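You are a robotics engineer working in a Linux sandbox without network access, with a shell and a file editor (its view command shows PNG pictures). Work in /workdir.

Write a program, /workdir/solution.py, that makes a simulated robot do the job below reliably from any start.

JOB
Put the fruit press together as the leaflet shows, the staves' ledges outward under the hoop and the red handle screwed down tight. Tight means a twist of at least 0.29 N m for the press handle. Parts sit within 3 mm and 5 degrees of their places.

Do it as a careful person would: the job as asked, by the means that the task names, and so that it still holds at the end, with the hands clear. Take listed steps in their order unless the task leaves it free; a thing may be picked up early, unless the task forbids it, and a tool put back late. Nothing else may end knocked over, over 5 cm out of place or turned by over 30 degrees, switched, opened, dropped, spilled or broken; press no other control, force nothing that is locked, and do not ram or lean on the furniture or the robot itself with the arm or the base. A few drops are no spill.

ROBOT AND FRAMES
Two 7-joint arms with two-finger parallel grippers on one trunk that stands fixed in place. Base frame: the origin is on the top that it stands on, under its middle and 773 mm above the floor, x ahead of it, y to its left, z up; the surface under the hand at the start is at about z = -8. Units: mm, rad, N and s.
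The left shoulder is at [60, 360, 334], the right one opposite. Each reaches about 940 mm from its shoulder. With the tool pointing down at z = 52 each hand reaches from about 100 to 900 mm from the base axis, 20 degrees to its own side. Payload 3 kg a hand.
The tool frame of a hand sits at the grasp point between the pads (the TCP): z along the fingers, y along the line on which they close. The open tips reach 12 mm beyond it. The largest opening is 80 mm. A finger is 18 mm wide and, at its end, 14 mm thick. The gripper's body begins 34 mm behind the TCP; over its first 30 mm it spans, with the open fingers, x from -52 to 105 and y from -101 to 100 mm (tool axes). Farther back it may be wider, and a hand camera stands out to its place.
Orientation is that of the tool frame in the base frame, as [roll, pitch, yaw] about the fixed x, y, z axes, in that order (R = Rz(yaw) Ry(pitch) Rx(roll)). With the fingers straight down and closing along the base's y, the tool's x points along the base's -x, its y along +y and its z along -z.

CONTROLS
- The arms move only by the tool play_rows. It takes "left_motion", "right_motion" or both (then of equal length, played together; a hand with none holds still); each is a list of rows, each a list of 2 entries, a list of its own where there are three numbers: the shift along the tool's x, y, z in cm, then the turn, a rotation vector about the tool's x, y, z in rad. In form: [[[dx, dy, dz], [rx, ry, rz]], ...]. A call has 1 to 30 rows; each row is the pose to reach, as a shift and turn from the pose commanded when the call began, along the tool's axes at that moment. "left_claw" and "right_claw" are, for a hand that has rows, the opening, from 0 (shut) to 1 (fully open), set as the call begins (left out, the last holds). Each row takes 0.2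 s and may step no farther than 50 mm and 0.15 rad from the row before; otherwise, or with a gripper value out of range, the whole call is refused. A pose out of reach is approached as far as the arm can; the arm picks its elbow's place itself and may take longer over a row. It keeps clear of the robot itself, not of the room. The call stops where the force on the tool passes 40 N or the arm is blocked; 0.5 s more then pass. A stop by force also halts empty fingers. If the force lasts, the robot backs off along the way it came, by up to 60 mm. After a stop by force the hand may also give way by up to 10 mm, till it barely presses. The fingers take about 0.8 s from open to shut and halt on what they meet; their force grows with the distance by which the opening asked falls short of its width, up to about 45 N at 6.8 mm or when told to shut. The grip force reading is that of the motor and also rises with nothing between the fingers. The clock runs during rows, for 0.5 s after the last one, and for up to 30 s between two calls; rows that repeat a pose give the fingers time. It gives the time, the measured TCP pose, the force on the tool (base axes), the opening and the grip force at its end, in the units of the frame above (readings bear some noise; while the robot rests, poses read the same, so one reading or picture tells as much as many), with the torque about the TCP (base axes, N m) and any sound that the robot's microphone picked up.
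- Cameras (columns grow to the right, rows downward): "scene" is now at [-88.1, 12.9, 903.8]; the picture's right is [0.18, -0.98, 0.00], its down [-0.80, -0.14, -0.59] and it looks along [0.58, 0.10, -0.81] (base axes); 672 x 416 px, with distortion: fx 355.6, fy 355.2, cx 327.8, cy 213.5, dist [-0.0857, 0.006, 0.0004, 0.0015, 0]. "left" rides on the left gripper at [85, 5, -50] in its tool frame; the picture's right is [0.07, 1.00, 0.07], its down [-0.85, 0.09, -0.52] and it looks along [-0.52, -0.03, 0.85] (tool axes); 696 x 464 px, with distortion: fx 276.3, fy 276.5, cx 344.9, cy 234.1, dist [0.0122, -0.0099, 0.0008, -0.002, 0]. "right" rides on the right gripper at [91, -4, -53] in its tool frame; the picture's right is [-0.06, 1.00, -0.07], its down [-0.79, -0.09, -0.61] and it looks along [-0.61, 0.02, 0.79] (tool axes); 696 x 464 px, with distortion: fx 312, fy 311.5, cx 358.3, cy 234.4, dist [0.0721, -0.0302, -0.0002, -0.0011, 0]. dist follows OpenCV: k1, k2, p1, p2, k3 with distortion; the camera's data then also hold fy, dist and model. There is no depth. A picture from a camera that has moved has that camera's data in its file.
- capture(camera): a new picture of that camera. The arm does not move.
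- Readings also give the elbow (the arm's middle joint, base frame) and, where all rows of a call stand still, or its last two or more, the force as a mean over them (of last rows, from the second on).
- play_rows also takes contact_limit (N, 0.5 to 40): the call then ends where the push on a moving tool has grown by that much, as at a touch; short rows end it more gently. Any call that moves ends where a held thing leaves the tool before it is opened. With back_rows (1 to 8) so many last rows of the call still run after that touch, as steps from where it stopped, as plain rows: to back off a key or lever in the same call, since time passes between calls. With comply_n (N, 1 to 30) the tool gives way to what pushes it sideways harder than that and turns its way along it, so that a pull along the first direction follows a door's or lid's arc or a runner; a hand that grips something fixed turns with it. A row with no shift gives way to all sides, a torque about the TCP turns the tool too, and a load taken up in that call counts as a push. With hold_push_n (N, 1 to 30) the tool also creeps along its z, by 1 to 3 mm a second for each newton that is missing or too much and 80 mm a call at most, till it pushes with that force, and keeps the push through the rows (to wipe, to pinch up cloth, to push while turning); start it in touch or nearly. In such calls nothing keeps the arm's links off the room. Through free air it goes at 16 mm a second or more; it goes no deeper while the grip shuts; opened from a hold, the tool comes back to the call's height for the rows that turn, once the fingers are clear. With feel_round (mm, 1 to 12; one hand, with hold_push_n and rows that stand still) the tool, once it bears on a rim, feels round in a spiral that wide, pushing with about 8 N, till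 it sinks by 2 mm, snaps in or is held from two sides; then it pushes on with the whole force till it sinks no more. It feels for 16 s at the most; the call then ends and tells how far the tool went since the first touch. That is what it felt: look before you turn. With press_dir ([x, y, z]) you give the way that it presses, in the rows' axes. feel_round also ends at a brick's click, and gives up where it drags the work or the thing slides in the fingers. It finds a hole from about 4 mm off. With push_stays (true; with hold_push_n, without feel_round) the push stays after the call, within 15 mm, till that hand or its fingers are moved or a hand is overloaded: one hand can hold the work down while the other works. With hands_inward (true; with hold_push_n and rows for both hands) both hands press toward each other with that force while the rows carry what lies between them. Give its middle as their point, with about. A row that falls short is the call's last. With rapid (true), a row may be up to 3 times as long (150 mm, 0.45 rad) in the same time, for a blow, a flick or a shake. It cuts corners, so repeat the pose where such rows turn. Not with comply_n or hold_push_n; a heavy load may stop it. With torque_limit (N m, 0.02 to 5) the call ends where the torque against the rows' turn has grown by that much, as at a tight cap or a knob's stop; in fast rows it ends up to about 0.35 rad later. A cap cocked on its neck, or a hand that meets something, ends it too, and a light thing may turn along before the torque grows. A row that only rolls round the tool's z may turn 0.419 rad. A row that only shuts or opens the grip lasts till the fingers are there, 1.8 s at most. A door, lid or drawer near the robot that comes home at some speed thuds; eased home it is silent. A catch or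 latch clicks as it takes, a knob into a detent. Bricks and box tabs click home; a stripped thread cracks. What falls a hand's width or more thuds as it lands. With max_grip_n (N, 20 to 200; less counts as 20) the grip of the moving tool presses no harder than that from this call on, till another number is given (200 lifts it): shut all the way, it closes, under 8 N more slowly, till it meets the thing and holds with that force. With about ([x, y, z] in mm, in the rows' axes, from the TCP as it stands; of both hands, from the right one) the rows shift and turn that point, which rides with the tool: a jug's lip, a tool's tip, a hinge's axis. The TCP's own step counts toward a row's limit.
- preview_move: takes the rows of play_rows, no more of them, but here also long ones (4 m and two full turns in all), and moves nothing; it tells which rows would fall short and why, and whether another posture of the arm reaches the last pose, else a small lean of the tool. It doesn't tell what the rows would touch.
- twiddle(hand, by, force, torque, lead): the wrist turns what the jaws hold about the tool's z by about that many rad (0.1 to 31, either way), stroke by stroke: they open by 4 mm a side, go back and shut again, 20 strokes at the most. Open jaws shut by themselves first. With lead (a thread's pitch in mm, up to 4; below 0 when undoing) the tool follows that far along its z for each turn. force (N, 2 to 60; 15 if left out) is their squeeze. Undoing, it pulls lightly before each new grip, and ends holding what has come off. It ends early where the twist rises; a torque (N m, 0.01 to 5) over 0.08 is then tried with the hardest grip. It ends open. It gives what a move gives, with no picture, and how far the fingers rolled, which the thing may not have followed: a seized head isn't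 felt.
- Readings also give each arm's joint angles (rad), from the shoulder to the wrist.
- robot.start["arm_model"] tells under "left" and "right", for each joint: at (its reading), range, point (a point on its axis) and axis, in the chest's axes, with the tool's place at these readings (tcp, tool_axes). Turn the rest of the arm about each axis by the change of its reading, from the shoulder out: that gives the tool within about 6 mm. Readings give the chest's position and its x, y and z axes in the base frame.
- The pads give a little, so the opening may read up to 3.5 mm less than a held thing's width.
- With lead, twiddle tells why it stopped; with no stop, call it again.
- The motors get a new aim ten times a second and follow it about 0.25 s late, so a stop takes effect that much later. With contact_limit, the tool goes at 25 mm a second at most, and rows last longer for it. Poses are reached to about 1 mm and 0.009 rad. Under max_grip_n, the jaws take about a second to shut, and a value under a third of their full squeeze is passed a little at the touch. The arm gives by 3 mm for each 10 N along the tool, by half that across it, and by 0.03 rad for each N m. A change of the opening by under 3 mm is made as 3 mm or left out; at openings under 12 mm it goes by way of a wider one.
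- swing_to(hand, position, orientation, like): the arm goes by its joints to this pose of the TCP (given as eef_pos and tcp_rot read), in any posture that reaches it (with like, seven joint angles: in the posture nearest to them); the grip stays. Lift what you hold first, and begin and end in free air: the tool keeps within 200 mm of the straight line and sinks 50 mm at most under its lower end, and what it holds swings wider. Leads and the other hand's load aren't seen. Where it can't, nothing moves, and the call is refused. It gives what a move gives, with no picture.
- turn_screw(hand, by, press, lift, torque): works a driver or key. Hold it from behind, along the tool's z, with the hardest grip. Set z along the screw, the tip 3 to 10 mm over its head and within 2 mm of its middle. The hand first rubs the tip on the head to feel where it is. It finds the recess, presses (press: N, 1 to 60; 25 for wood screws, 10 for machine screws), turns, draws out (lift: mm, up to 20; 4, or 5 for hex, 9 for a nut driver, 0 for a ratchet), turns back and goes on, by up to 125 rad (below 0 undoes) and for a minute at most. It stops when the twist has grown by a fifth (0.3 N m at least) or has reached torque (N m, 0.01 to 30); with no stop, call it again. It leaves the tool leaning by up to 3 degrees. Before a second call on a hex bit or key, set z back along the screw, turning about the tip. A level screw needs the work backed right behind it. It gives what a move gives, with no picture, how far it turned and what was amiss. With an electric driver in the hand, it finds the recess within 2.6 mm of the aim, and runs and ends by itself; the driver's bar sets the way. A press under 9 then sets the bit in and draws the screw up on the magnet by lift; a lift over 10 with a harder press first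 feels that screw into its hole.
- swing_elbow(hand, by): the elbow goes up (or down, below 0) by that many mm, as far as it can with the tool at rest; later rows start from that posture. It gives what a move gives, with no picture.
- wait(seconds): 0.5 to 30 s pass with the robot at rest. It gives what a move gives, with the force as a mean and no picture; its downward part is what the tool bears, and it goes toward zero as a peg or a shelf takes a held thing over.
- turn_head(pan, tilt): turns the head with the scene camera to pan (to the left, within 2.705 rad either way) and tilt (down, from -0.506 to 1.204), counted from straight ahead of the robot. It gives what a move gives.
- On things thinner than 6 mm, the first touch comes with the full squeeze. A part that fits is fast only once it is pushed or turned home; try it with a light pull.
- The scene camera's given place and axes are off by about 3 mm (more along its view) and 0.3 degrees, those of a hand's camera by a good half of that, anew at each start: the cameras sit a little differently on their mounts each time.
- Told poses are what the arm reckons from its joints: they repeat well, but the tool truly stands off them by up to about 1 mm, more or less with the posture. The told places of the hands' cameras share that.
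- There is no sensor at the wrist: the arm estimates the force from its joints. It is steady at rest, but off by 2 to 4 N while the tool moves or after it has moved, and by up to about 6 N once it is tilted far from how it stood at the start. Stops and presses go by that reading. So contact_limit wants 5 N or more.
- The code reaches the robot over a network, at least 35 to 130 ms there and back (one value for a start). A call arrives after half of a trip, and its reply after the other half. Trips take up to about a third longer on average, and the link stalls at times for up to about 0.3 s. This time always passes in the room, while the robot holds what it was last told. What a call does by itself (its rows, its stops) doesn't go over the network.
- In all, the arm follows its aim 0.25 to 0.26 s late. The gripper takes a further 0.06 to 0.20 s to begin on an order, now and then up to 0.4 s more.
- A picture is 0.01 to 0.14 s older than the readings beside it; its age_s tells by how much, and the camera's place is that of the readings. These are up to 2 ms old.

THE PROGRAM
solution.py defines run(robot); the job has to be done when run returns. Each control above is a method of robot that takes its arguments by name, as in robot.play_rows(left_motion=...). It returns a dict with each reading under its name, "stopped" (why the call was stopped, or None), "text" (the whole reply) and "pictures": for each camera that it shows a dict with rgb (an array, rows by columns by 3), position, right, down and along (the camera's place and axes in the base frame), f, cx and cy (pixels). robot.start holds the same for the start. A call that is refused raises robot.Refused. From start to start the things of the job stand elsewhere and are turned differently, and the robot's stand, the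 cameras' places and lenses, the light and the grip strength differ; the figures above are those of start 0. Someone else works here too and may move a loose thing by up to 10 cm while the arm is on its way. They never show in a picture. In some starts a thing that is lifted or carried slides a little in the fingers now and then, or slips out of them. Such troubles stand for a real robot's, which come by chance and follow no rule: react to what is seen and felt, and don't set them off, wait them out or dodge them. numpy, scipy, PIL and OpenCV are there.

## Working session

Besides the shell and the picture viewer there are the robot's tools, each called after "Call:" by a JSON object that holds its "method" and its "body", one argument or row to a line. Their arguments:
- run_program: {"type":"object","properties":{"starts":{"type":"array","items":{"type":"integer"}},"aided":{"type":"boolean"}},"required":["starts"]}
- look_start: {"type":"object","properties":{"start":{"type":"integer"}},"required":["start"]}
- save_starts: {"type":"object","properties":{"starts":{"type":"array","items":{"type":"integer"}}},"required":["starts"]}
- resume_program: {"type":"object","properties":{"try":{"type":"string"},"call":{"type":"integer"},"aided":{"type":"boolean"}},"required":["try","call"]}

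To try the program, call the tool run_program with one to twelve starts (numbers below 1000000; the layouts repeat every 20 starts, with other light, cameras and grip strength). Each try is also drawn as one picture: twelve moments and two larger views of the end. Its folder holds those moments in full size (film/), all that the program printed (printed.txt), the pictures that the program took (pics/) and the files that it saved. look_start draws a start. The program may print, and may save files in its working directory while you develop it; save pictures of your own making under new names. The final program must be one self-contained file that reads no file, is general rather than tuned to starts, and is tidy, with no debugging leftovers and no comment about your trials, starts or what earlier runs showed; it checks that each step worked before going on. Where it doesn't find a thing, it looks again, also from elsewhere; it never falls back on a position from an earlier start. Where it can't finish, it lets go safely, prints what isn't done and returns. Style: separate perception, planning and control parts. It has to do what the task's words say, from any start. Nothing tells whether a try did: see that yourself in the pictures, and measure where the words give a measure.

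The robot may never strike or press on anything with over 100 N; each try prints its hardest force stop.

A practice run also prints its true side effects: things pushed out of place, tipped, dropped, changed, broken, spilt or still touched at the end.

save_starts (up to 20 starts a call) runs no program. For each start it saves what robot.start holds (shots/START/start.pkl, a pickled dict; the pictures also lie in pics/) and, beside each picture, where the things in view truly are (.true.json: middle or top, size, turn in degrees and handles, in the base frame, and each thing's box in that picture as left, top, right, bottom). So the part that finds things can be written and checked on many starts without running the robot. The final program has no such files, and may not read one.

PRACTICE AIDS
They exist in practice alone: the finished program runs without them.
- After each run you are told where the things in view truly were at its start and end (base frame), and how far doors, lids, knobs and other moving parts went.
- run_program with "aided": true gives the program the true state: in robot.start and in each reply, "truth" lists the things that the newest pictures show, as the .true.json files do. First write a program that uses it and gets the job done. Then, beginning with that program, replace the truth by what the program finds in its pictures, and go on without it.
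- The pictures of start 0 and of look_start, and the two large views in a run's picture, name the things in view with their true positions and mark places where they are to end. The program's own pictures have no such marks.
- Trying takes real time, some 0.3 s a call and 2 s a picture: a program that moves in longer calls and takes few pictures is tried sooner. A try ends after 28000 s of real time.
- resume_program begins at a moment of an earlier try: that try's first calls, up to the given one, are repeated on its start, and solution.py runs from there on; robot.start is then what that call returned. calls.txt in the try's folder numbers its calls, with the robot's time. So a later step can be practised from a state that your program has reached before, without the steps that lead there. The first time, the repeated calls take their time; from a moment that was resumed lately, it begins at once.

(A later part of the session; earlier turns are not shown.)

Call:
{"method": "run_program", "body": {
  "starts": [10,11,12,13,14,15,16,17,18,19]
}}

```text
start 10: the program ran to its end; ended at 905 s after 514 calls; force stops 0; side effects: none; picture: runs/039_start10/film.png
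truly, at the start (base frame, mm): fruit press pan middle [478.0, -15.0, 71.0], turned 110.0 degrees; press drain plate middle [626.0, 309.0, 31.0], turned 91.0 degrees; press stave middle [361.0, -415.0, 44.0], turned 83.0 degrees; press stave middle [371.0, -334.0, 44.0], turned 83.0 degrees; press stave middle [405.0, -244.0, 44.0], turned 67.0 degrees; press stave middle [458.0, -417.0, 44.0], turned 80.0 degrees; press stave middle [447.0, -344.0, 44.0], turned 83.0 degrees; press stave middle [441.0, -274.0, 44.0], turned 85.0 degrees; press stave middle [494.0, -435.0, 44.0], turned 78.0 degrees; press stave middle [504.0, -334.0, 44.0], turned 93.0 degrees; press stave middle [549.0, -271.0, 44.0], turned 77.0 degrees; press stave middle [577.0, -373.0, 44.0], turned 88.0 degrees; press hoop middle [443.0, 324.0, 8.0], turned 128.0 degrees; pressing plate middle [553.0, 201.0, 16.0], turned 63.0 degrees; round press block middle [617.0, 404.0, 4.0], turned 179.0 degrees; round press block middle [694.0, 158.0, 8.0], turned 131.0 degrees
truly, at the end (base frame, mm): fruit press pan middle [479.0, -15.0, 71.0], turned 110.0 degrees; press drain plate middle [473.0, -17.0, 35.0], turned 93.0 degrees; press stave middle [456.0, 32.0, 49.0], turned -160.0 degrees; press stave middle [488.0, 33.0, 49.0], turned 164.0 degrees; press stave middle [515.0, 15.0, 49.0], turned 128.0 degrees; press stave middle [491.0, -66.0, 49.0], turned 20.0 degrees; press stave middle [516.0, -47.0, 49.0], turned 55.0 degrees; press stave middle [525.0, -16.0, 49.0], turned 90.0 degrees; press stave middle [459.0, -67.0, 49.0], turned -16.0 degrees; press stave middle [432.0, -49.0, 49.0], turned -52.0 degrees; press stave middle [421.0, -19.0, 49.0], turned -89.0 degrees; press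 stave middle [430.0, 12.0, 49.0], turned -124.0 degrees; press hoop middle [473.0, -17.0, 70.0], turned -71.0 degrees; pressing plate middle [474.0, -17.0, 80.0], turned 67.0 degrees; round press block middle [473.0, -18.0, 114.0], turned -176.0 degrees; round press block middle [473.0, -16.0, 101.0], turned 136.0 degrees
stave: it slipped out of the fingers
The press is together and its handle is tight.

start 11: the program ran to its end; ended at 780 s after 492 calls; force stops 0; side effects: none; picture: runs/039_start11/film.png
truly, at the start (base frame, mm): fruit press pan middle [467.0, -18.0, 67.0], turned 95.0 degrees; press drain plate middle [525.0, 473.0, 25.0], turned 73.0 degrees; press stave middle [368.0, -352.0, 41.0], turned 88.0 degrees; press stave middle [370.0, -271.0, 41.0], turned 88.0 degrees; press stave middle [373.0, -190.0, 41.0], turned 88.0 degrees; press stave middle [423.0, -340.0, 41.0], turned 71.0 degrees; press stave middle [469.0, -266.0, 41.0], turned 68.0 degrees; press stave middle [428.0, -186.0, 41.0], turned 98.0 degrees; press stave middle [498.0, -367.0, 41.0], turned 90.0 degrees; press stave middle [502.0, -268.0, 41.0], turned 73.0 degrees; press stave middle [525.0, -195.0, 41.0], turned 88.0 degrees; press stave middle [577.0, -271.0, 41.0], turned 85.0 degrees; press hoop middle [400.0, 394.0, 5.0], turned 5.0 degrees; pressing plate middle [490.0, 238.0, 12.0], turned -69.0 degrees; round press block middle [522.0, 339.0, 5.0], turned 77.0 degrees; round press block middle [631.0, 355.0, 5.0], turned -123.0 degrees
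truly, at the end (base frame, mm): fruit press pan middle [441.0, 56.0, 67.0], turned 104.0 degrees; press drain plate middle [435.0, 54.0, 32.0], turned 63.0 degrees; press stave middle [455.0, 103.0, 45.0], turned 158.0 degrees; press stave middle [479.0, 82.0, 45.0], turned 122.0 degrees; press stave middle [487.0, 51.0, 45.0], turned 86.0 degrees; press stave middle [447.0, 4.0, 45.0], turned 14.0 degrees; press stave middle [415.0, 7.0, 45.0], turned -22.0 degrees; press stave middle [475.0, 21.0, 45.0], turned 50.0 degrees; press stave middle [391.0, 27.0, 45.0], turned -58.0 degrees; press stave middle [383.0, 58.0, 45.0], turned -94.0 degrees; press stave middle [395.0, 88.0, 45.0], turned -130.0 degrees; press stave middle [423.0, 105.0, 45.0], turned -167.0 degrees; press hoop middle [435.0, 54.0, 66.0], turned 104.0 degrees; pressing plate middle [436.0, 55.0, 76.0], turned -65.0 degrees; round press block middle [436.0, 54.0, 110.0], turned 81.0 degrees; round press block middle [435.0, 54.0, 97.0], turned -118.0 degrees
The press is together and its handle is tight.

start 12: the program ran to its end; ended at 838 s after 502 calls; force stops 0; side effects: none; picture: runs/039_start12/film.png
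truly, at the start (base frame, mm): fruit press pan middle [466.0, -3.0, 70.0], turned 89.0 degrees; press drain plate middle [545.0, 343.0, 29.0], turned -113.0 degrees; press stave middle [294.0, -393.0, 43.0], turned 82.0 degrees; press stave middle [327.0, -315.0, 43.0], turned 83.0 degrees; press stave middle [317.0, -232.0, 43.0], turned 72.0 degrees; press stave middle [395.0, -408.0, 43.0], turned 83.0 degrees; press stave middle [389.0, -320.0, 43.0], turned 89.0 degrees; press stave middle [396.0, -242.0, 43.0], turned 78.0 degrees; press stave middle [456.0, -419.0, 43.0], turned 90.0 degrees; press stave middle [484.0, -334.0, 43.0], turned 83.0 degrees; press stave middle [471.0, -250.0, 43.0], turned 69.0 degrees; press stave middle [547.0, -340.0, 43.0], turned 80.0 degrees; press hoop middle [361.0, 346.0, 5.0], turned -154.0 degrees; pressing plate middle [506.0, 205.0, 13.0], turned 111.0 degrees; round press block middle [613.0, 180.0, 5.0], turned -105.0 degrees; round press block middle [637.0, 245.0, 5.0], turned 132.0 degrees
truly, at the end (base frame, mm): fruit press pan middle [466.0, -3.0, 70.0], turned 89.0 degrees; press drain plate middle [460.0, -4.0, 34.0], turned -108.0 degrees; press stave middle [461.0, 51.0, 48.0], turned 179.0 degrees; press stave middle [492.0, 40.0, 48.0], turned 143.0 degrees; press stave middle [511.0, 13.0, 48.0], turned 107.0 degrees; press stave middle [491.0, -47.0, 48.0], turned 34.0 degrees; press stave middle [511.0, -21.0, 48.0], turned 71.0 degrees; press stave middle [459.0, -56.0, 48.0], turned -1.0 degrees; press stave middle [428.0, -46.0, 48.0], turned -37.0 degrees; press stave middle [409.0, 15.0, 48.0], turned -109.0 degrees; press stave middle [408.0, -18.0, 48.0], turned -73.0 degrees; press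 stave middle [429.0, 42.0, 48.0], turned -145.0 degrees; press hoop middle [460.0, -2.0, 70.0], turned -91.0 degrees; pressing plate middle [460.0, -3.0, 79.0], turned 116.0 degrees; round press block middle [460.0, -3.0, 115.0], turned -118.0 degrees; round press block middle [460.0, -3.0, 101.0], turned 120.0 degrees
block: it slipped out of the fingers
block: it slipped out of the fingers
The press is together and its handle is tight.

start 13: the program ran to its end; ended at 880 s after 525 calls; force stops 0; side effects: none; picture: runs/039_start13/film.png
truly, at the start (base frame, mm): fruit press pan middle [492.0, 50.0, 75.0], turned 75.0 degrees; press drain plate middle [502.0, 432.0, 35.0], turned 26.0 degrees; press stave middle [396.0, -346.0, 48.0], turned 104.0 degrees; press stave middle [397.0, -273.0, 48.0], turned 110.0 degrees; press stave middle [387.0, -186.0, 48.0], turned 95.0 degrees; press stave middle [513.0, -322.0, 48.0], turned 107.0 degrees; press stave middle [473.0, -276.0, 48.0], turned 88.0 degrees; press stave middle [472.0, -175.0, 48.0], turned 85.0 degrees; press stave middle [573.0, -335.0, 48.0], turned 94.0 degrees; press stave middle [548.0, -243.0, 48.0], turned 106.0 degrees; press stave middle [548.0, -177.0, 48.0], turned 103.0 degrees; press stave middle [624.0, -268.0, 48.0], turned 91.0 degrees; press hoop middle [346.0, 363.0, 12.0], turned -88.0 degrees; pressing plate middle [503.0, 301.0, 20.0], turned -160.0 degrees; round press block middle [587.0, 356.0, 12.0], turned -26.0 degrees; round press block middle [625.0, 503.0, 12.0], turned 61.0 degrees
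truly, at the end (base frame, mm): fruit press pan middle [492.0, 50.0, 75.0], turned 75.0 degrees; press drain plate middle [486.0, 52.0, 40.0], turned 30.0 degrees; press stave middle [539.0, 54.0, 53.0], turned 93.0 degrees; press stave middle [527.0, 84.0, 53.0], turned 129.0 degrees; press stave middle [500.0, 102.0, 53.0], turned 165.0 degrees; press stave middle [473.0, 2.0, 53.0], turned -15.0 degrees; press stave middle [530.0, 23.0, 53.0], turned 57.0 degrees; press stave middle [505.0, 3.0, 53.0], turned 21.0 degrees; press stave middle [443.0, 80.0, 53.0], turned -123.0 degrees; press stave middle [446.0, 19.0, 53.0], turned -51.0 degrees; press stave middle [434.0, 49.0, 53.0], turned -87.0 degrees; press stave middle [468.0, 101.0, 53.0], turned -159.0 degrees; press hoop middle [487.0, 52.0, 74.0], turned -105.0 degrees; pressing plate middle [486.0, 52.0, 84.0], turned -156.0 degrees; round press block middle [486.0, 53.0, 118.0], turned -22.0 degrees; round press block middle [486.0, 52.0, 105.0], turned 69.0 degrees
stave: it slipped out of the fingers
washer: the fingers met something on their way in
The press is together and its handle is tight.

start 14: the program ran to its end; ended at 807 s after 495 calls; force stops 0; side effects: none; picture: runs/039_start14/film.png
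truly, at the start (base frame, mm): fruit press pan middle [440.0, 67.0, 72.0], turned 107.0 degrees; press drain plate middle [574.0, 420.0, 30.0], turned 79.0 degrees; press stave middle [359.0, -170.0, 44.0], turned 92.0 degrees; press stave middle [445.0, -336.0, 44.0], turned 92.0 degrees; press stave middle [457.0, -240.0, 44.0], turned 93.0 degrees; press stave middle [505.0, -331.0, 44.0], turned 93.0 degrees; press stave middle [536.0, -242.0, 44.0], turned 93.0 degrees; press stave middle [503.0, -159.0, 44.0], turned 91.0 degrees; press stave middle [601.0, -246.0, 44.0], turned 92.0 degrees; press hoop middle [280.0, 396.0, 4.0], turned 179.0 degrees; pressing plate middle [462.0, 309.0, 14.0], turned 54.0 degrees; round press block middle [555.0, 259.0, 6.0], turned 177.0 degrees; round press block middle [611.0, 334.0, 6.0], turned -155.0 degrees; brass thrust ring middle [367.0, 255.0, 3.0], turned -54.0 degrees; press handle middle [539.0, 333.0, 9.0], turned -124.0 degrees; left fruit press parts board middle [479.0, -250.0, 1.0], turned 92.0 degrees
truly, at the end (base frame, mm): fruit press pan middle [441.0, 67.0, 72.0], turned 107.0 degrees; press drain plate middle [434.0, 66.0, 35.0], turned 83.0 degrees; press stave middle [453.0, 116.0, 49.0], turned 161.0 degrees; press stave middle [489.0, 64.0, 49.0], turned 89.0 degrees; press stave middle [480.0, 96.0, 49.0], turned 125.0 degrees; press stave middle [450.0, 13.0, 49.0], turned 17.0 degrees; press stave middle [417.0, 14.0, 49.0], turned -19.0 degrees; press stave middle [478.0, 32.0, 49.0], turned 53.0 degrees; press stave middle [381.0, 66.0, 49.0], turned -91.0 degrees; press stave middle [391.0, 99.0, 49.0], turned -127.0 degrees; press stave middle [390.0, 34.0, 49.0], turned -55.0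 degrees; press stave middle [419.0, 118.0, 49.0], turned -163.0 degrees; press hoop middle [435.0, 66.0, 71.0], turned -73.0 degrees; pressing plate middle [435.0, 65.0, 81.0], turned 57.0 degrees; round press block middle [436.0, 65.0, 117.0], turned 150.0 degrees; round press block middle [436.0, 65.0, 103.0], turned -151.0 degrees
stave: it slipped out of the fingers
The press is together and its handle is tight.

start 15: the program ran to its end; ended at 787 s after 503 calls; force stops 0; side effects: none; picture: runs/039_start15/film.png
truly, at the start (base frame, mm): fruit press pan middle [496.0, 1.0, 71.0], turned 54.0 degrees; press drain plate middle [544.0, 393.0, 32.0], turned 23.0 degrees; press stave middle [328.0, -419.0, 45.0], turned 79.0 degrees; press stave middle [328.0, -318.0, 45.0], turned 74.0 degrees; press stave middle [343.0, -256.0, 45.0], turned 96.0 degrees; press stave middle [421.0, -412.0, 45.0], turned 84.0 degrees; press stave middle [411.0, -336.0, 45.0], turned 70.0 degrees; press stave middle [419.0, -249.0, 45.0], turned 96.0 degrees; press stave middle [477.0, -415.0, 45.0], turned 90.0 degrees; press stave middle [485.0, -327.0, 45.0], turned 82.0 degrees; press stave middle [496.0, -262.0, 45.0], turned 75.0 degrees; press stave middle [558.0, -358.0, 45.0], turned 90.0 degrees; press hoop middle [401.0, 341.0, 9.0], turned -67.0 degrees; pressing plate middle [518.0, 221.0, 17.0], turned 150.0 degrees; round press block middle [637.0, 133.0, 9.0], turned -75.0 degrees; round press block middle [516.0, 314.0, 9.0], turned -143.0 degrees
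truly, at the end (base frame, mm): fruit press pan middle [497.0, 1.0, 71.0], turned 53.0 degrees; press drain plate middle [492.0, 4.0, 36.0], turned 28.0 degrees; press stave middle [523.0, 46.0, 49.0], turned 143.0 degrees; press stave middle [542.0, 20.0, 49.0], turned 107.0 degrees; press stave middle [541.0, -12.0, 49.0], turned 71.0 degrees; press stave middle [461.0, -37.0, 49.0], turned -35.0 degrees; press stave middle [492.0, -47.0, 49.0], turned 0.0 degrees; press stave middle [522.0, -38.0, 49.0], turned 36.0 degrees; press stave middle [443.0, -11.0, 49.0], turned -73.0 degrees; press stave middle [443.0, 21.0, 49.0], turned -108.0 degrees; press stave middle [462.0, 46.0, 49.0], turned -145.0 degrees; press stave middle [492.0, 57.0, 49.0], turned 179.0 degrees; press hoop middle [492.0, 5.0, 70.0], turned -125.0 degrees; pressing plate middle [493.0, 4.0, 79.0], turned 154.0 degrees; round press block middle [491.0, 4.0, 100.0], turned -71.0 degrees; round press block middle [492.0, 4.0, 113.0], turned -138.0 degrees
block: it is not where it was
The press is together and its handle is tight.

start 16: the program ran to its end; ended at 830 s after 518 calls; force stops 0; side effects: none; picture: runs/039_start16/film.png
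truly, at the start (base frame, mm): fruit press pan middle [553.0, 53.0, 73.0], turned 102.0 degrees; press drain plate middle [560.0, 428.0, 35.0], turned 65.0 degrees; press stave middle [454.0, -308.0, 47.0], turned 92.0 degrees; press stave middle [467.0, -229.0, 47.0], turned 99.0 degrees; press stave middle [434.0, -139.0, 47.0], turned 95.0 degrees; press stave middle [527.0, -306.0, 47.0], turned 92.0 degrees; press stave middle [525.0, -228.0, 47.0], turned 92.0 degrees; press stave middle [500.0, -155.0, 47.0], turned 75.0 degrees; press stave middle [575.0, -310.0, 47.0], turned 110.0 degrees; press stave middle [619.0, -215.0, 47.0], turned 107.0 degrees; press stave middle [597.0, -147.0, 47.0], turned 92.0 degrees; press stave middle [655.0, -232.0, 47.0], turned 106.0 degrees; press hoop middle [384.0, 431.0, 12.0], turned 129.0 degrees; pressing plate middle [481.0, 254.0, 20.0], turned 152.0 degrees; round press block middle [649.0, 312.0, 12.0], turned -121.0 degrees; round press block middle [667.0, 418.0, 12.0], turned 20.0 degrees
truly, at the end (base frame, mm): fruit press pan middle [554.0, 52.0, 73.0], turned 102.0 degrees; press drain plate middle [548.0, 51.0, 39.0], turned 69.0 degrees; press stave middle [569.0, 97.0, 52.0], turned 155.0 degrees; press stave middle [592.0, 76.0, 52.0], turned 120.0 degrees; press stave middle [538.0, 101.0, 52.0], turned -168.0 degrees; press stave middle [558.0, 2.0, 52.0], turned 12.0 degrees; press stave middle [584.0, 18.0, 52.0], turned 48.0 degrees; press stave middle [598.0, 46.0, 52.0], turned 84.0 degrees; press stave middle [527.0, 6.0, 52.0], turned -25.0 degrees; press stave middle [498.0, 57.0, 52.0], turned -96.0 degrees; press stave middle [504.0, 27.0, 52.0], turned -61.0 degrees; press stave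 middle [511.0, 85.0, 52.0], turned -133.0 degrees; press hoop middle [548.0, 51.0, 72.0], turned -79.0 degrees; pressing plate middle [548.0, 51.0, 81.0], turned 156.0 degrees; round press block middle [548.0, 51.0, 115.0], turned -117.0 degrees; round press block middle [548.0, 52.0, 102.0], turned 25.0 degrees
handle: it is not where it was
The press is together and its handle is tight.

start 17: the program ran to its end; ended at 709 s after 462 calls; force stops 0; side effects: none; picture: runs/039_start17/film.png
truly, at the start (base frame, mm): fruit press pan middle [554.0, 24.0, 74.0], turned 103.0 degrees; press drain plate middle [495.0, 416.0, 35.0], turned -16.0 degrees; press stave middle [409.0, -357.0, 48.0], turned 91.0 degrees; press stave middle [408.0, -265.0, 48.0], turned 79.0 degrees; press stave middle [430.0, -193.0, 48.0], turned 92.0 degrees; press stave middle [496.0, -358.0, 48.0], turned 92.0 degrees; press stave middle [494.0, -284.0, 48.0], turned 90.0 degrees; press stave middle [521.0, -187.0, 48.0], turned 91.0 degrees; press stave middle [606.0, -344.0, 48.0], turned 104.0 degrees; press stave middle [559.0, -278.0, 48.0], turned 95.0 degrees; press stave middle [559.0, -171.0, 48.0], turned 110.0 degrees; press stave middle [660.0, -267.0, 48.0], turned 92.0 degrees; press hoop middle [373.0, 418.0, 10.0], turned -14.0 degrees; pressing plate middle [510.0, 223.0, 20.0], turned -122.0 degrees; round press block middle [649.0, 233.0, 12.0], turned 36.0 degrees; round press block middle [659.0, 297.0, 12.0], turned -49.0 degrees
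truly, at the end (base frame, mm): fruit press pan middle [554.0, 23.0, 74.0], turned 102.0 degrees; press drain plate middle [548.0, 22.0, 40.0], turned -12.0 degrees; press stave middle [538.0, 72.0, 53.0], turned -167.0 degrees; press stave middle [569.0, 69.0, 53.0], turned 156.0 degrees; press stave middle [593.0, 48.0, 53.0], turned 120.0 degrees; press stave middle [587.0, -12.0, 53.0], turned 48.0 degrees; press stave middle [600.0, 17.0, 53.0], turned 84.0 degrees; press stave middle [559.0, -29.0, 53.0], turned 12.0 degrees; press stave middle [496.0, 27.0, 53.0], turned -96.0 degrees; press stave middle [503.0, -4.0, 53.0], turned -60.0 degrees; press stave middle [527.0, -25.0, 53.0], turned -24.0 degrees; press stave middle [509.0, 57.0, 53.0], turned -132.0 degrees; press hoop middle [548.0, 22.0, 74.0], turned 102.0 degrees; pressing plate middle [549.0, 22.0, 83.0], turned -119.0 degrees; round press block middle [548.0, 22.0, 117.0], turned 39.0 degrees; round press block middle [549.0, 22.0, 104.0], turned -60.0 degrees
The press is together and its handle is tight.

start 18: the program ran to its end; ended at 893 s after 506 calls; force stops 0; side effects: none; picture: runs/039_start18/film.png
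truly, at the start (base frame, mm): fruit press pan middle [554.0, 130.0, 73.0], turned 93.0 degrees; press drain plate middle [544.0, 449.0, 35.0], turned 146.0 degrees; press stave middle [416.0, -316.0, 48.0], turned 105.0 degrees; press stave middle [437.0, -228.0, 48.0], turned 91.0 degrees; press stave middle [419.0, -153.0, 48.0], turned 84.0 degrees; press stave middle [512.0, -306.0, 48.0], turned 91.0 degrees; press stave middle [495.0, -222.0, 48.0], turned 92.0 degrees; press stave middle [486.0, -158.0, 48.0], turned 90.0 degrees; press stave middle [566.0, -310.0, 48.0], turned 86.0 degrees; press stave middle [600.0, -210.0, 48.0], turned 88.0 degrees; press stave middle [585.0, -148.0, 48.0], turned 91.0 degrees; press stave middle [641.0, -218.0, 48.0], turned 103.0 degrees; press hoop middle [370.0, 412.0, 11.0], turned -124.0 degrees; pressing plate middle [564.0, 317.0, 20.0], turned 172.0 degrees; round press block middle [643.0, 320.0, 13.0], turned 10.0 degrees; round press block middle [642.0, 381.0, 13.0], turned 11.0 degrees
truly, at the end (base frame, mm): fruit press pan middle [554.0, 130.0, 73.0], turned 93.0 degrees; press drain plate middle [548.0, 130.0, 39.0], turned 150.0 degrees; press stave middle [576.0, 172.0, 52.0], turned 147.0 degrees; press stave middle [597.0, 117.0, 52.0], turned 75.0 degrees; press stave middle [596.0, 148.0, 52.0], turned 111.0 degrees; press stave middle [521.0, 88.0, 52.0], turned -33.0 degrees; press stave middle [551.0, 81.0, 52.0], turned 3.0 degrees; press stave middle [580.0, 91.0, 52.0], turned 38.0 degrees; press stave middle [546.0, 181.0, 52.0], turned -177.0 degrees; press stave middle [499.0, 143.0, 52.0], turned -105.0 degrees; press stave middle [501.0, 112.0, 52.0], turned -69.0 degrees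; press stave middle [517.0, 170.0, 52.0], turned -141.0 degrees; press hoop middle [549.0, 131.0, 73.0], turned -87.0 degrees; pressing plate middle [549.0, 130.0, 82.0], turned 176.0 degrees; round press block middle [549.0, 130.0, 102.0], turned -1.0 degrees; round press block middle [549.0, 131.0, 115.0], turned 14.0 degrees
stave: it slipped out of the fingers
The press is together and its handle is tight.

start 19: the program ran to its end; ended at 727 s after 461 calls; force stops 0; side effects: none; picture: runs/039_start19/film.png
truly, at the start (base frame, mm): fruit press pan middle [538.0, -54.0, 75.0], turned 99.0 degrees; press drain plate middle [610.0, 413.0, 35.0], turned -31.0 degrees; press stave middle [431.0, -384.0, 48.0], turned 90.0 degrees; press stave middle [416.0, -309.0, 48.0], turned 87.0 degrees; press stave middle [435.0, -229.0, 48.0], turned 82.0 degrees; press stave middle [471.0, -393.0, 48.0], turned 77.0 degrees; press stave middle [475.0, -319.0, 48.0], turned 103.0 degrees; press stave middle [497.0, -230.0, 48.0], turned 87.0 degrees; press stave middle [553.0, -380.0, 48.0], turned 77.0 degrees; press stave middle [556.0, -318.0, 48.0], turned 85.0 degrees; press stave middle [559.0, -232.0, 48.0], turned 82.0 degrees; press stave middle [648.0, -320.0, 48.0], turned 87.0 degrees; press hoop middle [418.0, 307.0, 12.0], turned -39.0 degrees; pressing plate middle [591.0, 214.0, 19.0], turned -115.0 degrees; round press block middle [692.0, 201.0, 12.0], turned 86.0 degrees; round press block middle [632.0, 304.0, 12.0], turned 51.0 degrees
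truly, at the end (base frame, mm): fruit press pan middle [538.0, -53.0, 75.0], turned 99.0 degrees; press drain plate middle [532.0, -54.0, 39.0], turned -27.0 degrees; press stave middle [524.0, -2.0, 53.0], turned -171.0 degrees; press stave middle [556.0, -7.0, 53.0], turned 153.0 degrees; press stave middle [579.0, -31.0, 53.0], turned 116.0 degrees; press stave middle [570.0, -93.0, 53.0], turned 45.0 degrees; press stave middle [584.0, -63.0, 53.0], turned 80.0 degrees; press stave middle [540.0, -107.0, 53.0], turned 9.0 degrees; press stave middle [485.0, -78.0, 53.0], turned -63.0 degrees; press stave middle [508.0, -101.0, 53.0], turned -27.0 degrees; press stave middle [480.0, -46.0, 53.0], turned -99.0 degrees; press stave middle [495.0, -17.0, 53.0], turned -135.0 degrees; press hoop middle [533.0, -55.0, 75.0], turned 99.0 degrees; pressing plate middle [533.0, -54.0, 84.0], turned -111.0 degrees; round press block middle [532.0, -55.0, 105.0], turned 90.0 degrees; round press block middle [531.0, -54.0, 119.0], turned 55.0 degrees
The press is together and its handle is tight.
```

```bash
cd /workdir; cmp solution.py final_v039.py && echo same; ls runs | grep 039; ls runs/039_start11 runs/039_start11/film; cat runs/039_start11/printed.txt; wc solution.py
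```

```text
same
039_start10
039_start11
039_start12
039_start13
039_start14
039_start15
039_start16
039_start17
039_start18
039_start19
runs/039_start11:
calls.txt
film
film.png
pics
printed.txt
solution.py

runs/039_start11/film:
00_0s.png
01_36s.png
02_58s.png
03_101s.png
04_149s.png
05_189s.png
06_263s.png
07_328s.png
08_454s.png
09_627s.png
10_698s.png
11_780s.png
The press is together and its handle is tight.
 2022 12128 98620 solution.py
```

View /workdir/runs/039_start11/film.png

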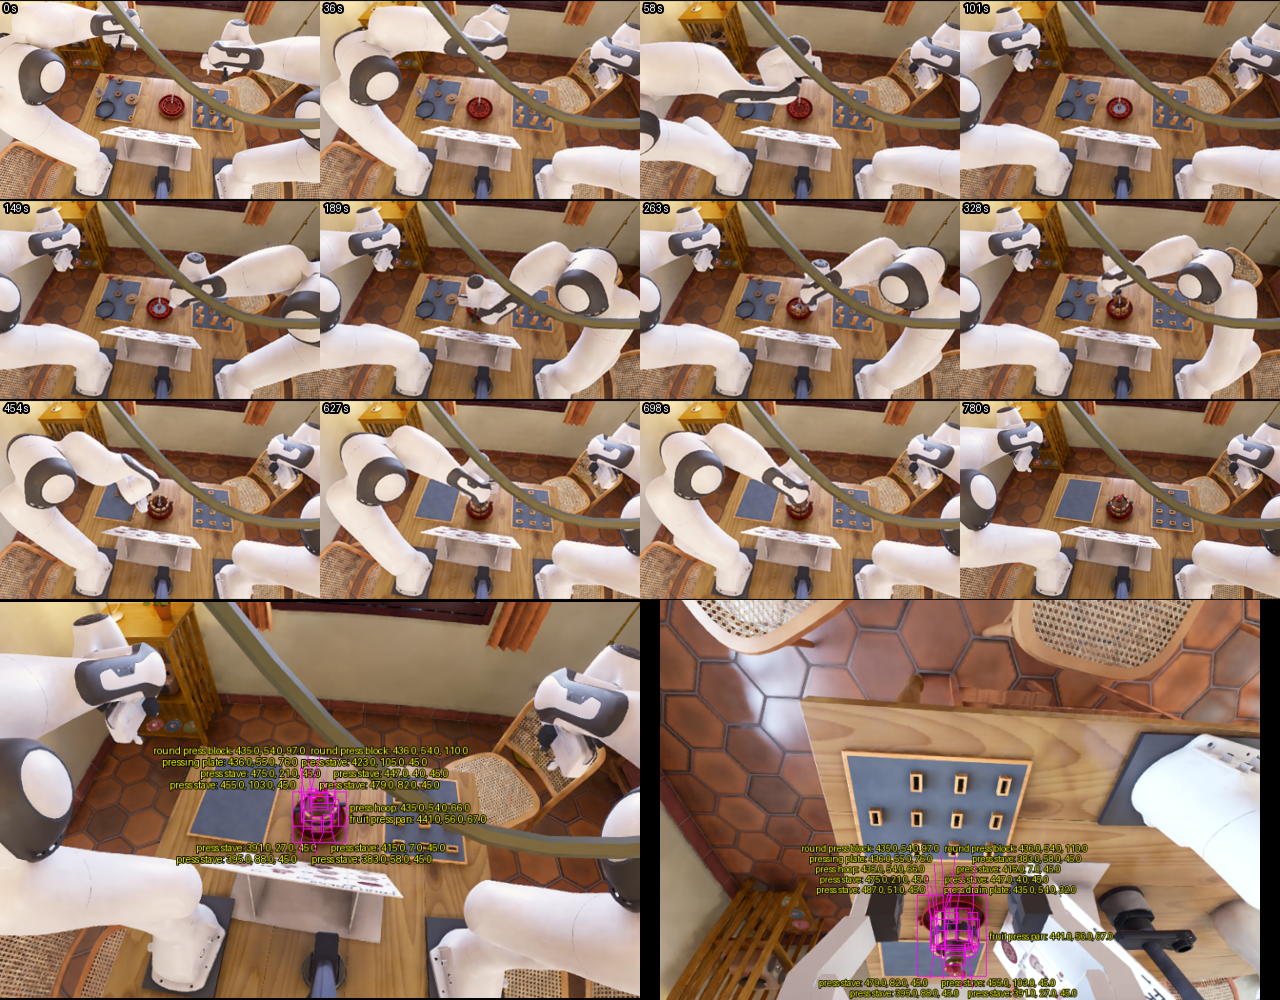

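```bash
cd /workdir; head -20 runs/039_start11/calls.txt | cut -c1-200; tail -15 runs/039_start11/calls.txt | cut -c1-220; for s in 10 11 12 13 14 15 16 17 18 19; do echo "== $s"; ls runs/039_start$s/pics | grep png | tail -4 | tr '\n' ' '; echo; cat runs/039_start$s/printed.txt; done; ls runs/039_start11/pics | head -20
```

```text
1 4.7 s play_rows
2 5.7 s play_rows
3 9.7 s play_rows
4 10.7 s play_rows
5 10.8 s capture
6 15.5 s play_rows
7 16.7 s play_rows
8 16.8 s capture
9 20.9 s play_rows
10 22.3 s play_rows
11 22.4 s capture
12 26.6 s play_rows
13 28.1 s play_rows
14 28.1 s capture
15 30.6 s play_rows
16 31.6 s play_rows
17 31.7 s capture
18 35.7 s play_rows
19 36.6 s play_rows
20 36.8 s capture
478 752.2 s play_rows
479 756.8 s play_rows
480 757.8 s play_rows
481 757.9 s capture
482 762.1 s play_rows
483 763.1 s play_rows
484 763.2 s capture
485 767.5 s play_rows
486 768.5 s play_rows
487 768.5 s capture
488 772.7 s play_rows
489 776.5 s play_rows
490 777.5 s play_rows
491 778.5 s play_rows
492 779.5 s play_rows
== 10
533_left.png 555_left.png 558_left.png 561_left.png 
stave: it slipped out of the fingers
The press is together and its handle is tight.
== 11
512_left.png 532_left.png 535_left.png 538_left.png 
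The press is together and its handle is tight.
== 12
522_left.png 541_left.png 544_left.png 547_left.png 
block: it slipped out of the fingers
block: it slipped out of the fingers
The press is together and its handle is tight.
== 13
542_left.png 565_left.png 568_left.png 571_left.png 
stave: it slipped out of the fingers
washer: the fingers met something on their way in
The press is together and its handle is tight.
== 14
502_left.png 534_left.png 537_left.png 540_left.png 
stave: it slipped out of the fingers
The press is together and its handle is tight.
== 15
519_left.png 542_left.png 545_left.png 548_left.png 
block: it is not where it was
The press is together and its handle is tight.
== 16
533_left.png 559_left.png 562_left.png 565_left.png 
handle: it is not where it was
The press is together and its handle is tight.
== 17
475_left.png 497_left.png 500_left.png 503_left.png 
The press is together and its handle is tight.
== 18
527_left.png 545_left.png 548_left.png 551_left.png 
stave: it slipped out of the fingers
The press is together and its handle is tight.
== 19
479_left.png 498_left.png 501_left.png 504_left.png 
The press is together and its handle is tight.
000_left.json
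000_left.png
000_right.json
000_right.png
000_scene.json
000_scene.png
007_left.json
007_left.png
011_left.json
011_left.png
015_left.json
015_left.png
019_left.json
019_left.png
022_left.json
022_left.png
026_left.json
026_left.png
030_left.json
030_left.png
```

```bash
cd /workdir; sed -n 1,140p solution.py
```

```text
"""Puts the fruit press together: drain plate, staves, hoop, pressing plate, blocks, washer and handle.

The file has five parts: geometry (frames and the parts' shapes), perception (finding shapes in the
cameras' pictures), planning (grasps and free places), control (moving one arm) and the job.
Lengths are in mm, angles in rad, all in the base frame unless a name says otherwise.
"""
import contextlib
import copy
import functools
import itertools

import cv2
import numpy as np
from scipy.spatial.transform import Rotation

# ======================================================================================================
# Geometry
# ======================================================================================================

X, Y, Z = np.eye(3)


def turn(vector):
    """The rotation matrix (or matrices) of a rotation vector."""
    return Rotation.from_rotvec(vector).as_matrix()


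def rotvec(matrix):
    return Rotation.from_matrix(matrix).as_rotvec()


def norm(vector):
    return np.linalg.norm(vector, axis=-1)


def unit(vector):
    return vector / (norm(vector)[..., None] + 1e-9)


def apart(a, b):
    """The distance of two places as seen from above."""
    return norm((a - b)[..., :2])


def heading(vector):
    return np.arctan2(vector[1], vector[0])


def level(angle):
    """The horizontal unit vector (or vectors) with this heading."""
    return np.stack([np.cos(angle), np.sin(angle), 0 * np.cos(angle)], -1)


def wrap(angle):
    return (angle + np.pi) % (2 * np.pi) - np.pi


def angle_between(a, b):
    return np.arctan2(norm(np.cross(a, b)), a @ b)


def swing(a, b):
    """The smallest rotation that takes direction a to direction b."""
    return turn(unit(np.cross(a, b)) * angle_between(a, b))


class Pose:
    """A rigid placement: origin p and axes R (as columns)."""

    def __init__(self, p=(0, 0, 0), R=None):
        self.p = np.array(p, float)
        self.R = np.eye(3) if R is None else np.array(R, float)
        self.x, self.y, self.z = self.R.T

    def __call__(self, points):
        return np.asarray(points, float) @ self.R.T + self.p

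    def __matmul__(self, other):
        return Pose(self(other.p), self.R @ other.R)

    def local(self, points):
        return (points - self.p) @ self.R

    def inverse(self):
        return Pose(-self.p @ self.R, self.R.T)

    def shifted(self, shift):
        return Pose(self.p + shift, self.R)

    def turned(self, rotation, about):
        return Pose(about + rotation @ (self.p - about), rotation @ self.R)


class Shape:
    """The edges by which a thing is seen and the solids (boxes, tubes round z) that it fills."""

    def __init__(self, name, height=0.0, radius=0.0):
        self.name, self.height, self.radius = name, height, radius
        self.edges = np.zeros((0, 3, 3))  # point, tangent, direction of the lighter side (0 if unknown)
        self.boxes, self.tubes, self.barrels, self.balls = [], [], [], []

    def _add(self, points, tangents, light):
        self.edges = np.concatenate([self.edges, np.stack(np.broadcast_arrays(points, tangents, light), 1)])

    def line(self, a, b, count, light=(0, 0, 0)):
        a, b = np.array(a, float), np.array(b, float)
        self._add(a + (b - a) * np.linspace(0, 1, count + 2)[1:-1, None], unit(b - a), np.array(light, float))

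    def circle(self, radius, z, count, light=0, centre=(0, 0, 0)):
        """A level circle; light is +1 where it is lighter outside and -1 where it is lighter inside."""
        out = level((np.arange(count) + 0.5) * 2 * np.pi / count)
        self._add(out * radius + z * Z + centre, np.cross(Z, out), out * light)

    def box(self, low, high, spacing=None):
        """A solid box, with edge points about that far apart."""
        low, high = np.minimum(low, high).astype(float), np.maximum(low, high).astype(float)
        self.boxes.append((low, high))
        corners = [np.array(c) for c in itertools.product(*zip(low, high))]
        for a, b in itertools.combinations(corners, 2):
            if spacing and np.count_nonzero(a - b) == 1:
                self.line(a, b, max(1, int(norm(b - a) / spacing)))

    def tube(self, inner, outer, bottom, top, count=0):
        """A solid tube, with so many edge points on each outer rim."""
        self.tubes.append((inner, outer, bottom, top))
        if count:
            self.circle(outer, top, count)
        if count and top - bottom > 5:
            self.circle(outer, bottom, count)
            self.barrels.append((outer, bottom, top))

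    def ball(self, centre, radius):
        self.balls.append((centre, radius))
        self.box(centre - 0.6 * radius, centre + 0.6 * radius)

    def edges_from(self, eye):
        """The fixed edges, and the outlines of balls and barrels as this eye has them."""
        edges = [self.edges]
        for centre, radius in self.balls:
            sight = unit(eye - centre)
```

```bash
cd /workdir; cat > dev/end039.py <<'E'
import cv2, glob, numpy as np, json
tiles=[]
for s in range(10,20):
    fs=sorted(glob.glob(f'runs/039_start{s}/pics/*_left.png'))[-3:]
    im=cv2.imread(fs[1])
    h,w=im.shape[:2]
    c=im[h//2-170:h//2+130, w//2-130:w//2+130]
    c=cv2.resize(c,None,fx=1.45,fy=1.45,interpolation=cv2.INTER_CUBIC)
    cv2.putText(c,str(s),(5,25),0,0.9,(255,255,255),2)
    tiles.append(c)
cv2.imwrite('dev/end039.png',np.vstack([np.hstack(tiles[:5]),np.hstack(tiles[5:])]))
tiles=[]
for s in range(10,20):
    im=cv2.imread(f'runs/039_start{s}/pics/000_scene.png')
    cv2.putText(im,str(s),(5,25),0,0.9,(255,255,255),2)
    tiles.append(cv2.resize(im,(504,312)))
tiles+= [0*tiles[0]]*2
cv2.imwrite('dev/start039.png',np.vstack([np.hstack(tiles[i:i+3]) for i in range(0,12,3)]))
E
python3 dev/end039.py; grep -n -i "leaflet" solution.py; ls dev/*.png | grep -i leaf; ls shots | head -40
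```

```text
244:LEAFLET_LEAN = turn(-np.pi / 6 * Y)
353:def leaflet_shape():
354:    """The leaflet, with x out of its face and z up along it, and the plate on which it leans back."""
355:    leaflet, half, back = Shape("leaflet", 301.0), 212 * Y, -192 * LEAFLET_LEAN[0]
356:    leaflet.box(-half - 25 * X, half + 293 * Z)
357:    for start, end in ((0 * Z, leaflet.height * Z), (0.4 * back, back)):
358:        leaflet.line(end - half, end + half, 30)
360:            leaflet.line(start + side, end + side, 15)
361:    return leaflet
384:PAN, STAVE, SLAT, LEAFLET = pan_shape(), stave_shape(), slat_shape("slat"), leaflet_shape()
681:def find_leaflet(view):
682:    """The leaflet, which stands before the robot and faces away from it, or None."""
684:    leaflet = search(Thing(LEAFLET, ahead @ Pose(R=LEAFLET_LEAN)), [view], (170, 170, 0, 0, 0, 0.25), (), ahead, 30000)
685:    leaflet = fit(leaflet, [view], (10, 40, 8, 0, 0, 0.03), (), Pose(leaflet.pose.p), 3000)
686:    return leaflet if leaflet.score > 0.4 else None
977:    """The leaflet's steps: each part's shape and its seat in the pan's frame."""
1124:    across = max(0, 300 - tool.p[0] - side * tool.p[1])  # the forearm would come down on the leaflet
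1443:        self.pan = self.leaflet = None
1461:        return self.press + ([self.leaflet] if self.leaflet else [])
1495:    # ---- the leaflet and the pan
1497:    def spot_leaflet(self):
1498:        """Finds the leaflet, so that the hands keep off it and its drawings are not taken for parts."""
1499:        self.leaflet = find_leaflet(View(self.robot.start["pictures"]["scene"]))
1500:        if not self.leaflet:
1504:            self.leaflet = find_leaflet(View(self.robot.capture(camera="scene")["pictures"]["scene"]))
1505:        if self.leaflet:
1506:            self.left.hurdle = self.right.hurdle = self.leaflet.cloud[::7]
1558:        for thing in without_doubles(found, [*self.loose, *filter(None, [self.leaflet])]):
1945:                self.spot_leaflet()
0
1
2
3
4
5
6
7
8
9
```

View /workdir/dev/end039.png

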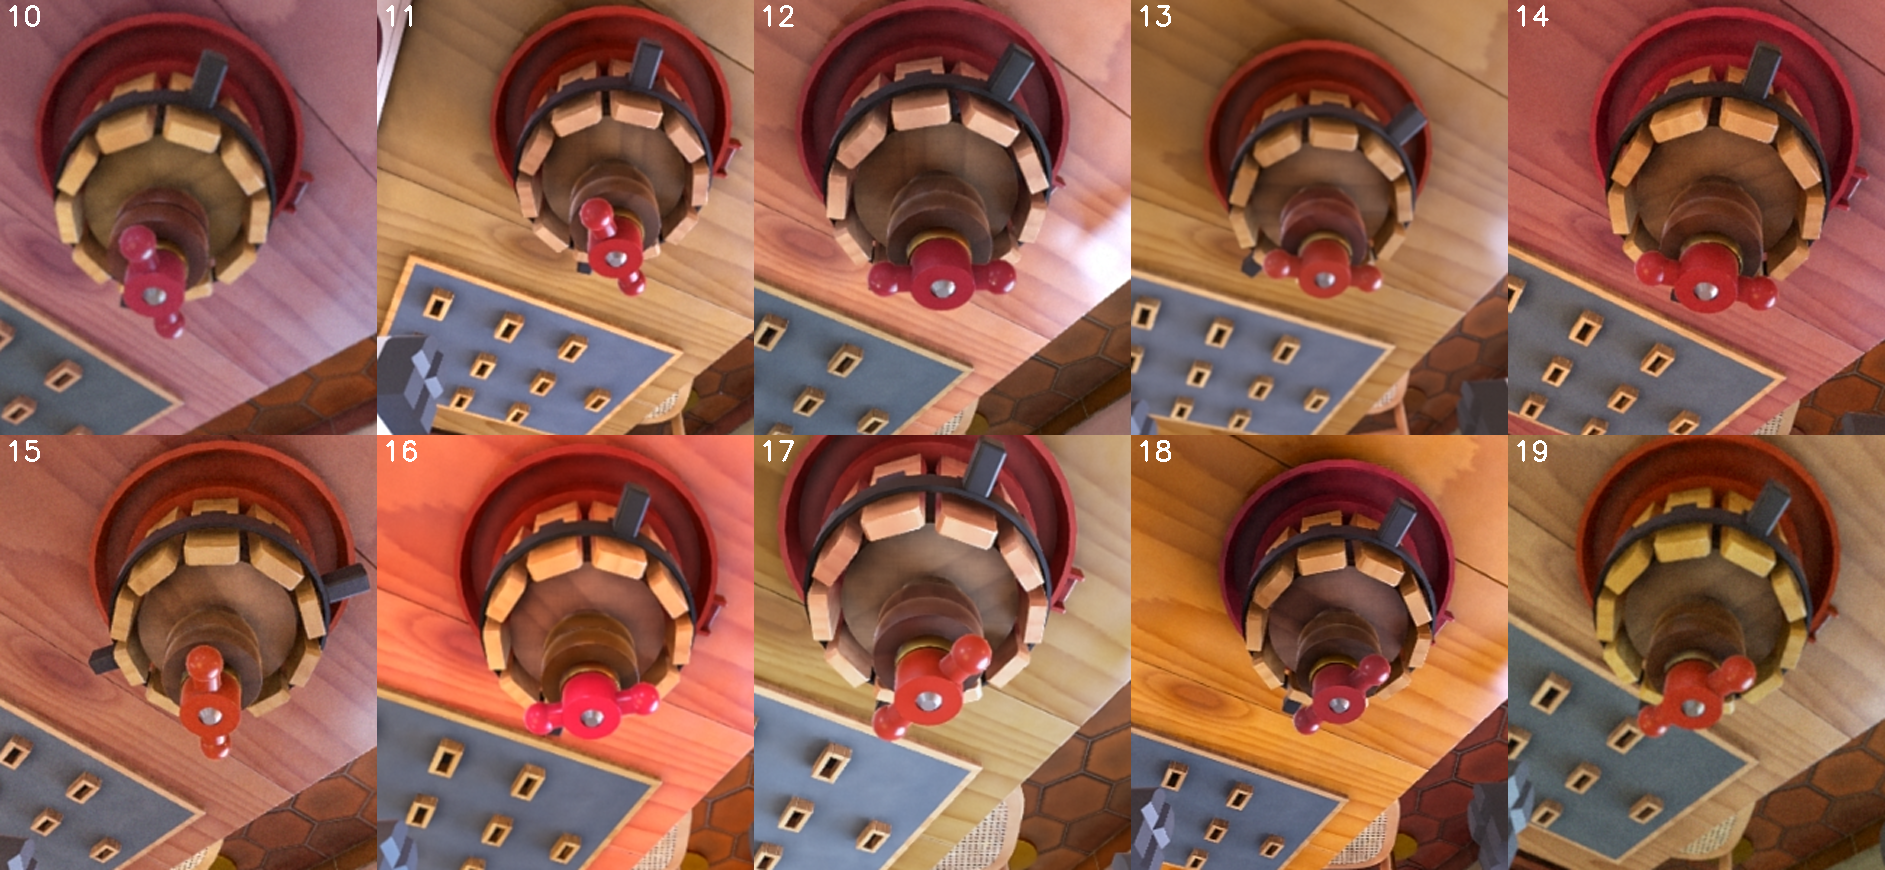

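```bash
cd /workdir; cmp solution.py final_v039.py && echo same; sed -n 970,1000p solution.py; sed -n 1925,2022p solution.py; ls dev/*.png | head -100 | tr '\n' ' '; cat runs/039_start11/pics/007_left.json
```

```text
same
HAND_CORNERS = [(x, side * y, z) for x, y, z in ((-24, 101, -34), (24, 101, -34), (-52, 18, -42), (108, 30, -42))
                for side in (-1, 1)]
SETTLING_TILT = {HANDLE: 0.5, WASHER: 1.1, HOOP: 1.2}  # let go at less than this, a thing falls on its underside
PUT_ON_PRESS, PASS_OVER, LAY_DOWN = range(3)  # what a grasp is good for


def assembly_order():
    """The leaflet's steps: each part's shape and its seat in the pan's frame."""
    heights = FLOOR + np.cumsum([0] + [shape.height for shape in (DRAIN, PLATE, BLOCK, BLOCK, WASHER)])
    stack = [(shape, Pose(z * Z)) for shape, z in zip((DRAIN, PLATE, BLOCK, BLOCK, WASHER, HANDLE), heights)]
    staves = [(STAVE, slot_frame(index)) for index in range(3, 3 + SLOTS)]
    hoop = (HOOP, Pose((FLOOR + LEDGE_TOP) * Z, turn(np.pi / 2 * Z)))
    return [stack[0], *staves, hoop, *stack[1:]]


def misfit(part, goal):
    """How far a part is off its place, as a share of what the job allows."""
    return max(norm(part.middle - goal.middle) / 3, part.tilt / np.radians(5)) if part.score > 0.4 else np.inf


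def tool_axes(facing, lean=0.0):
    """Fingers down, the camera on the side with this heading, the hand leaning toward that side."""
    return turn(facing * Z) @ turn(lean * Y) @ np.diag([1.0, -1.0, -1.0])


def facing_of(axes):
    return heading(swing(axes[:, 2], -Z) @ axes[:, 0])


def lean_of(axes):
    return angle_between(axes[:, 2], -Z)
            if arm.twist - idle > goal:
                loaded = arm.twist
                arm.bear_down(0, 80)
                proofs += loaded - arm.twist > 1.45 * TIGHT
                if proofs == 2:
                    return True
                arm.shut()
                arm.bear_down(7)
                angle = max(angle, 0.06)
        arm.bear_down(0, 80)
        return False

    # ---- the whole

    def attempt(self, shape, seat):
        """One go at a step, from wherever the last one left off. Tells whether the step is done."""
        placed = self.brought and not self.arm.load and self.is_placed(shape, seat)
        if not placed:
            self.brought = False
            if not self.pan:
                self.spot_leaflet()
                self.use(self.arm_for(shape))
            if not self.arm.load:
                things = self.find(shape)
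                if not things:
                    raise DeadEnd(f"no {shape.name} is found that a hand can get at")
                if not self.take(things):
                    return False
            {STAVE: self.set_stave, HOOP: self.set_hoop}.get(shape, self.stack)(seat)
            placed = self.is_placed(shape, seat, [self.arm.look()])
        if placed and shape is HANDLE:
            self.screw_down(seat)
        return placed

    def recover(self, shape, seat, trouble):
        arm = self.arm
        if isinstance(trouble, Slip):
            self.mishaps.append(arm.pose.p)
            self.left.wary = self.right.wary = True
        if not arm.load:
            arm.open(arm.width + 6)
            arm.rise(self.safe_height)
        if isinstance(trouble, PanMoved):
            self.find_pan_again()
        elif isinstance(trouble, Slip):
            self.brought = apart(self.mishaps[-1], self.pan.pose.p) < 100 and self.is_placed(shape, seat)
            if not self.brought:
                self.look_round(shape, self.mishaps[-1])
        elif arm.load:
            self.look_round(shape, self.lay_down())

    def step(self, shape, seat):
        self.brought, trouble = False, None
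        for _ in range(ATTEMPTS):
            try:
                if trouble:
                    self.recover(shape, seat, trouble)
                trouble = None
                if self.attempt(shape, seat):
                    return
            except self.setbacks as setback:
                trouble = setback
                print(f"{shape.name}: {trouble}")
        raise DeadEnd(f"the {shape.name} failed {ATTEMPTS} times")

    def build(self):
        while self.to_do:
            self.step(*self.to_do[0])
            self.done.append(self.to_do.pop(0))
        flaws = dict(self.flaws())
        for part, seat in flaws.items():
            if part.shape is HOOP and part.score > 0.4:
                self.shift_hoop(part, seat)
                flaws = dict(self.flaws())
        if flaws:
            raise DeadEnd("not seen in place at the end: " + ", ".join(part.shape.name for part in flaws))

    def withdraw(self):
        """Sets down what is still held and takes the hands clear."""
        for _ in range(4):
            with contextlib.suppress(*self.setbacks):
                if self.arm.load:
                    self.lay_down()
        for arm in (self.arm, self.idle_arm):
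            with contextlib.suppress(*self.setbacks):
                if not arm.load:
                    arm.open(arm.width + 10)
                arm.park()


def run(robot):
    job = Job(robot)
    try:
        job.build()
        print("The press is together and its handle is tight.")
    except Exception as trouble:  # whatever it was, the hands have to let go safely
        print(f"Stopped: {trouble}. Not done:", ", ".join(shape.name for shape, _ in job.to_do) or "the last check")
    job.withdraw()
dev/end039.png dev/start039.png {"position": [520.0, 124.2, 396.3], "right": [0.9962, -0.0749, -0.0433], "down": [-0.0509, -0.9118, 0.4073], "along": [-0.07, -0.4037, -0.9122], "f": 289.2, "cx": 361.4, "cy": 220.1, "fy": 288.6, "dist": [0.0636, -0.0178, -0.0014, -0.0012, 0], "model": "radial", "age_s": 0.046}
```

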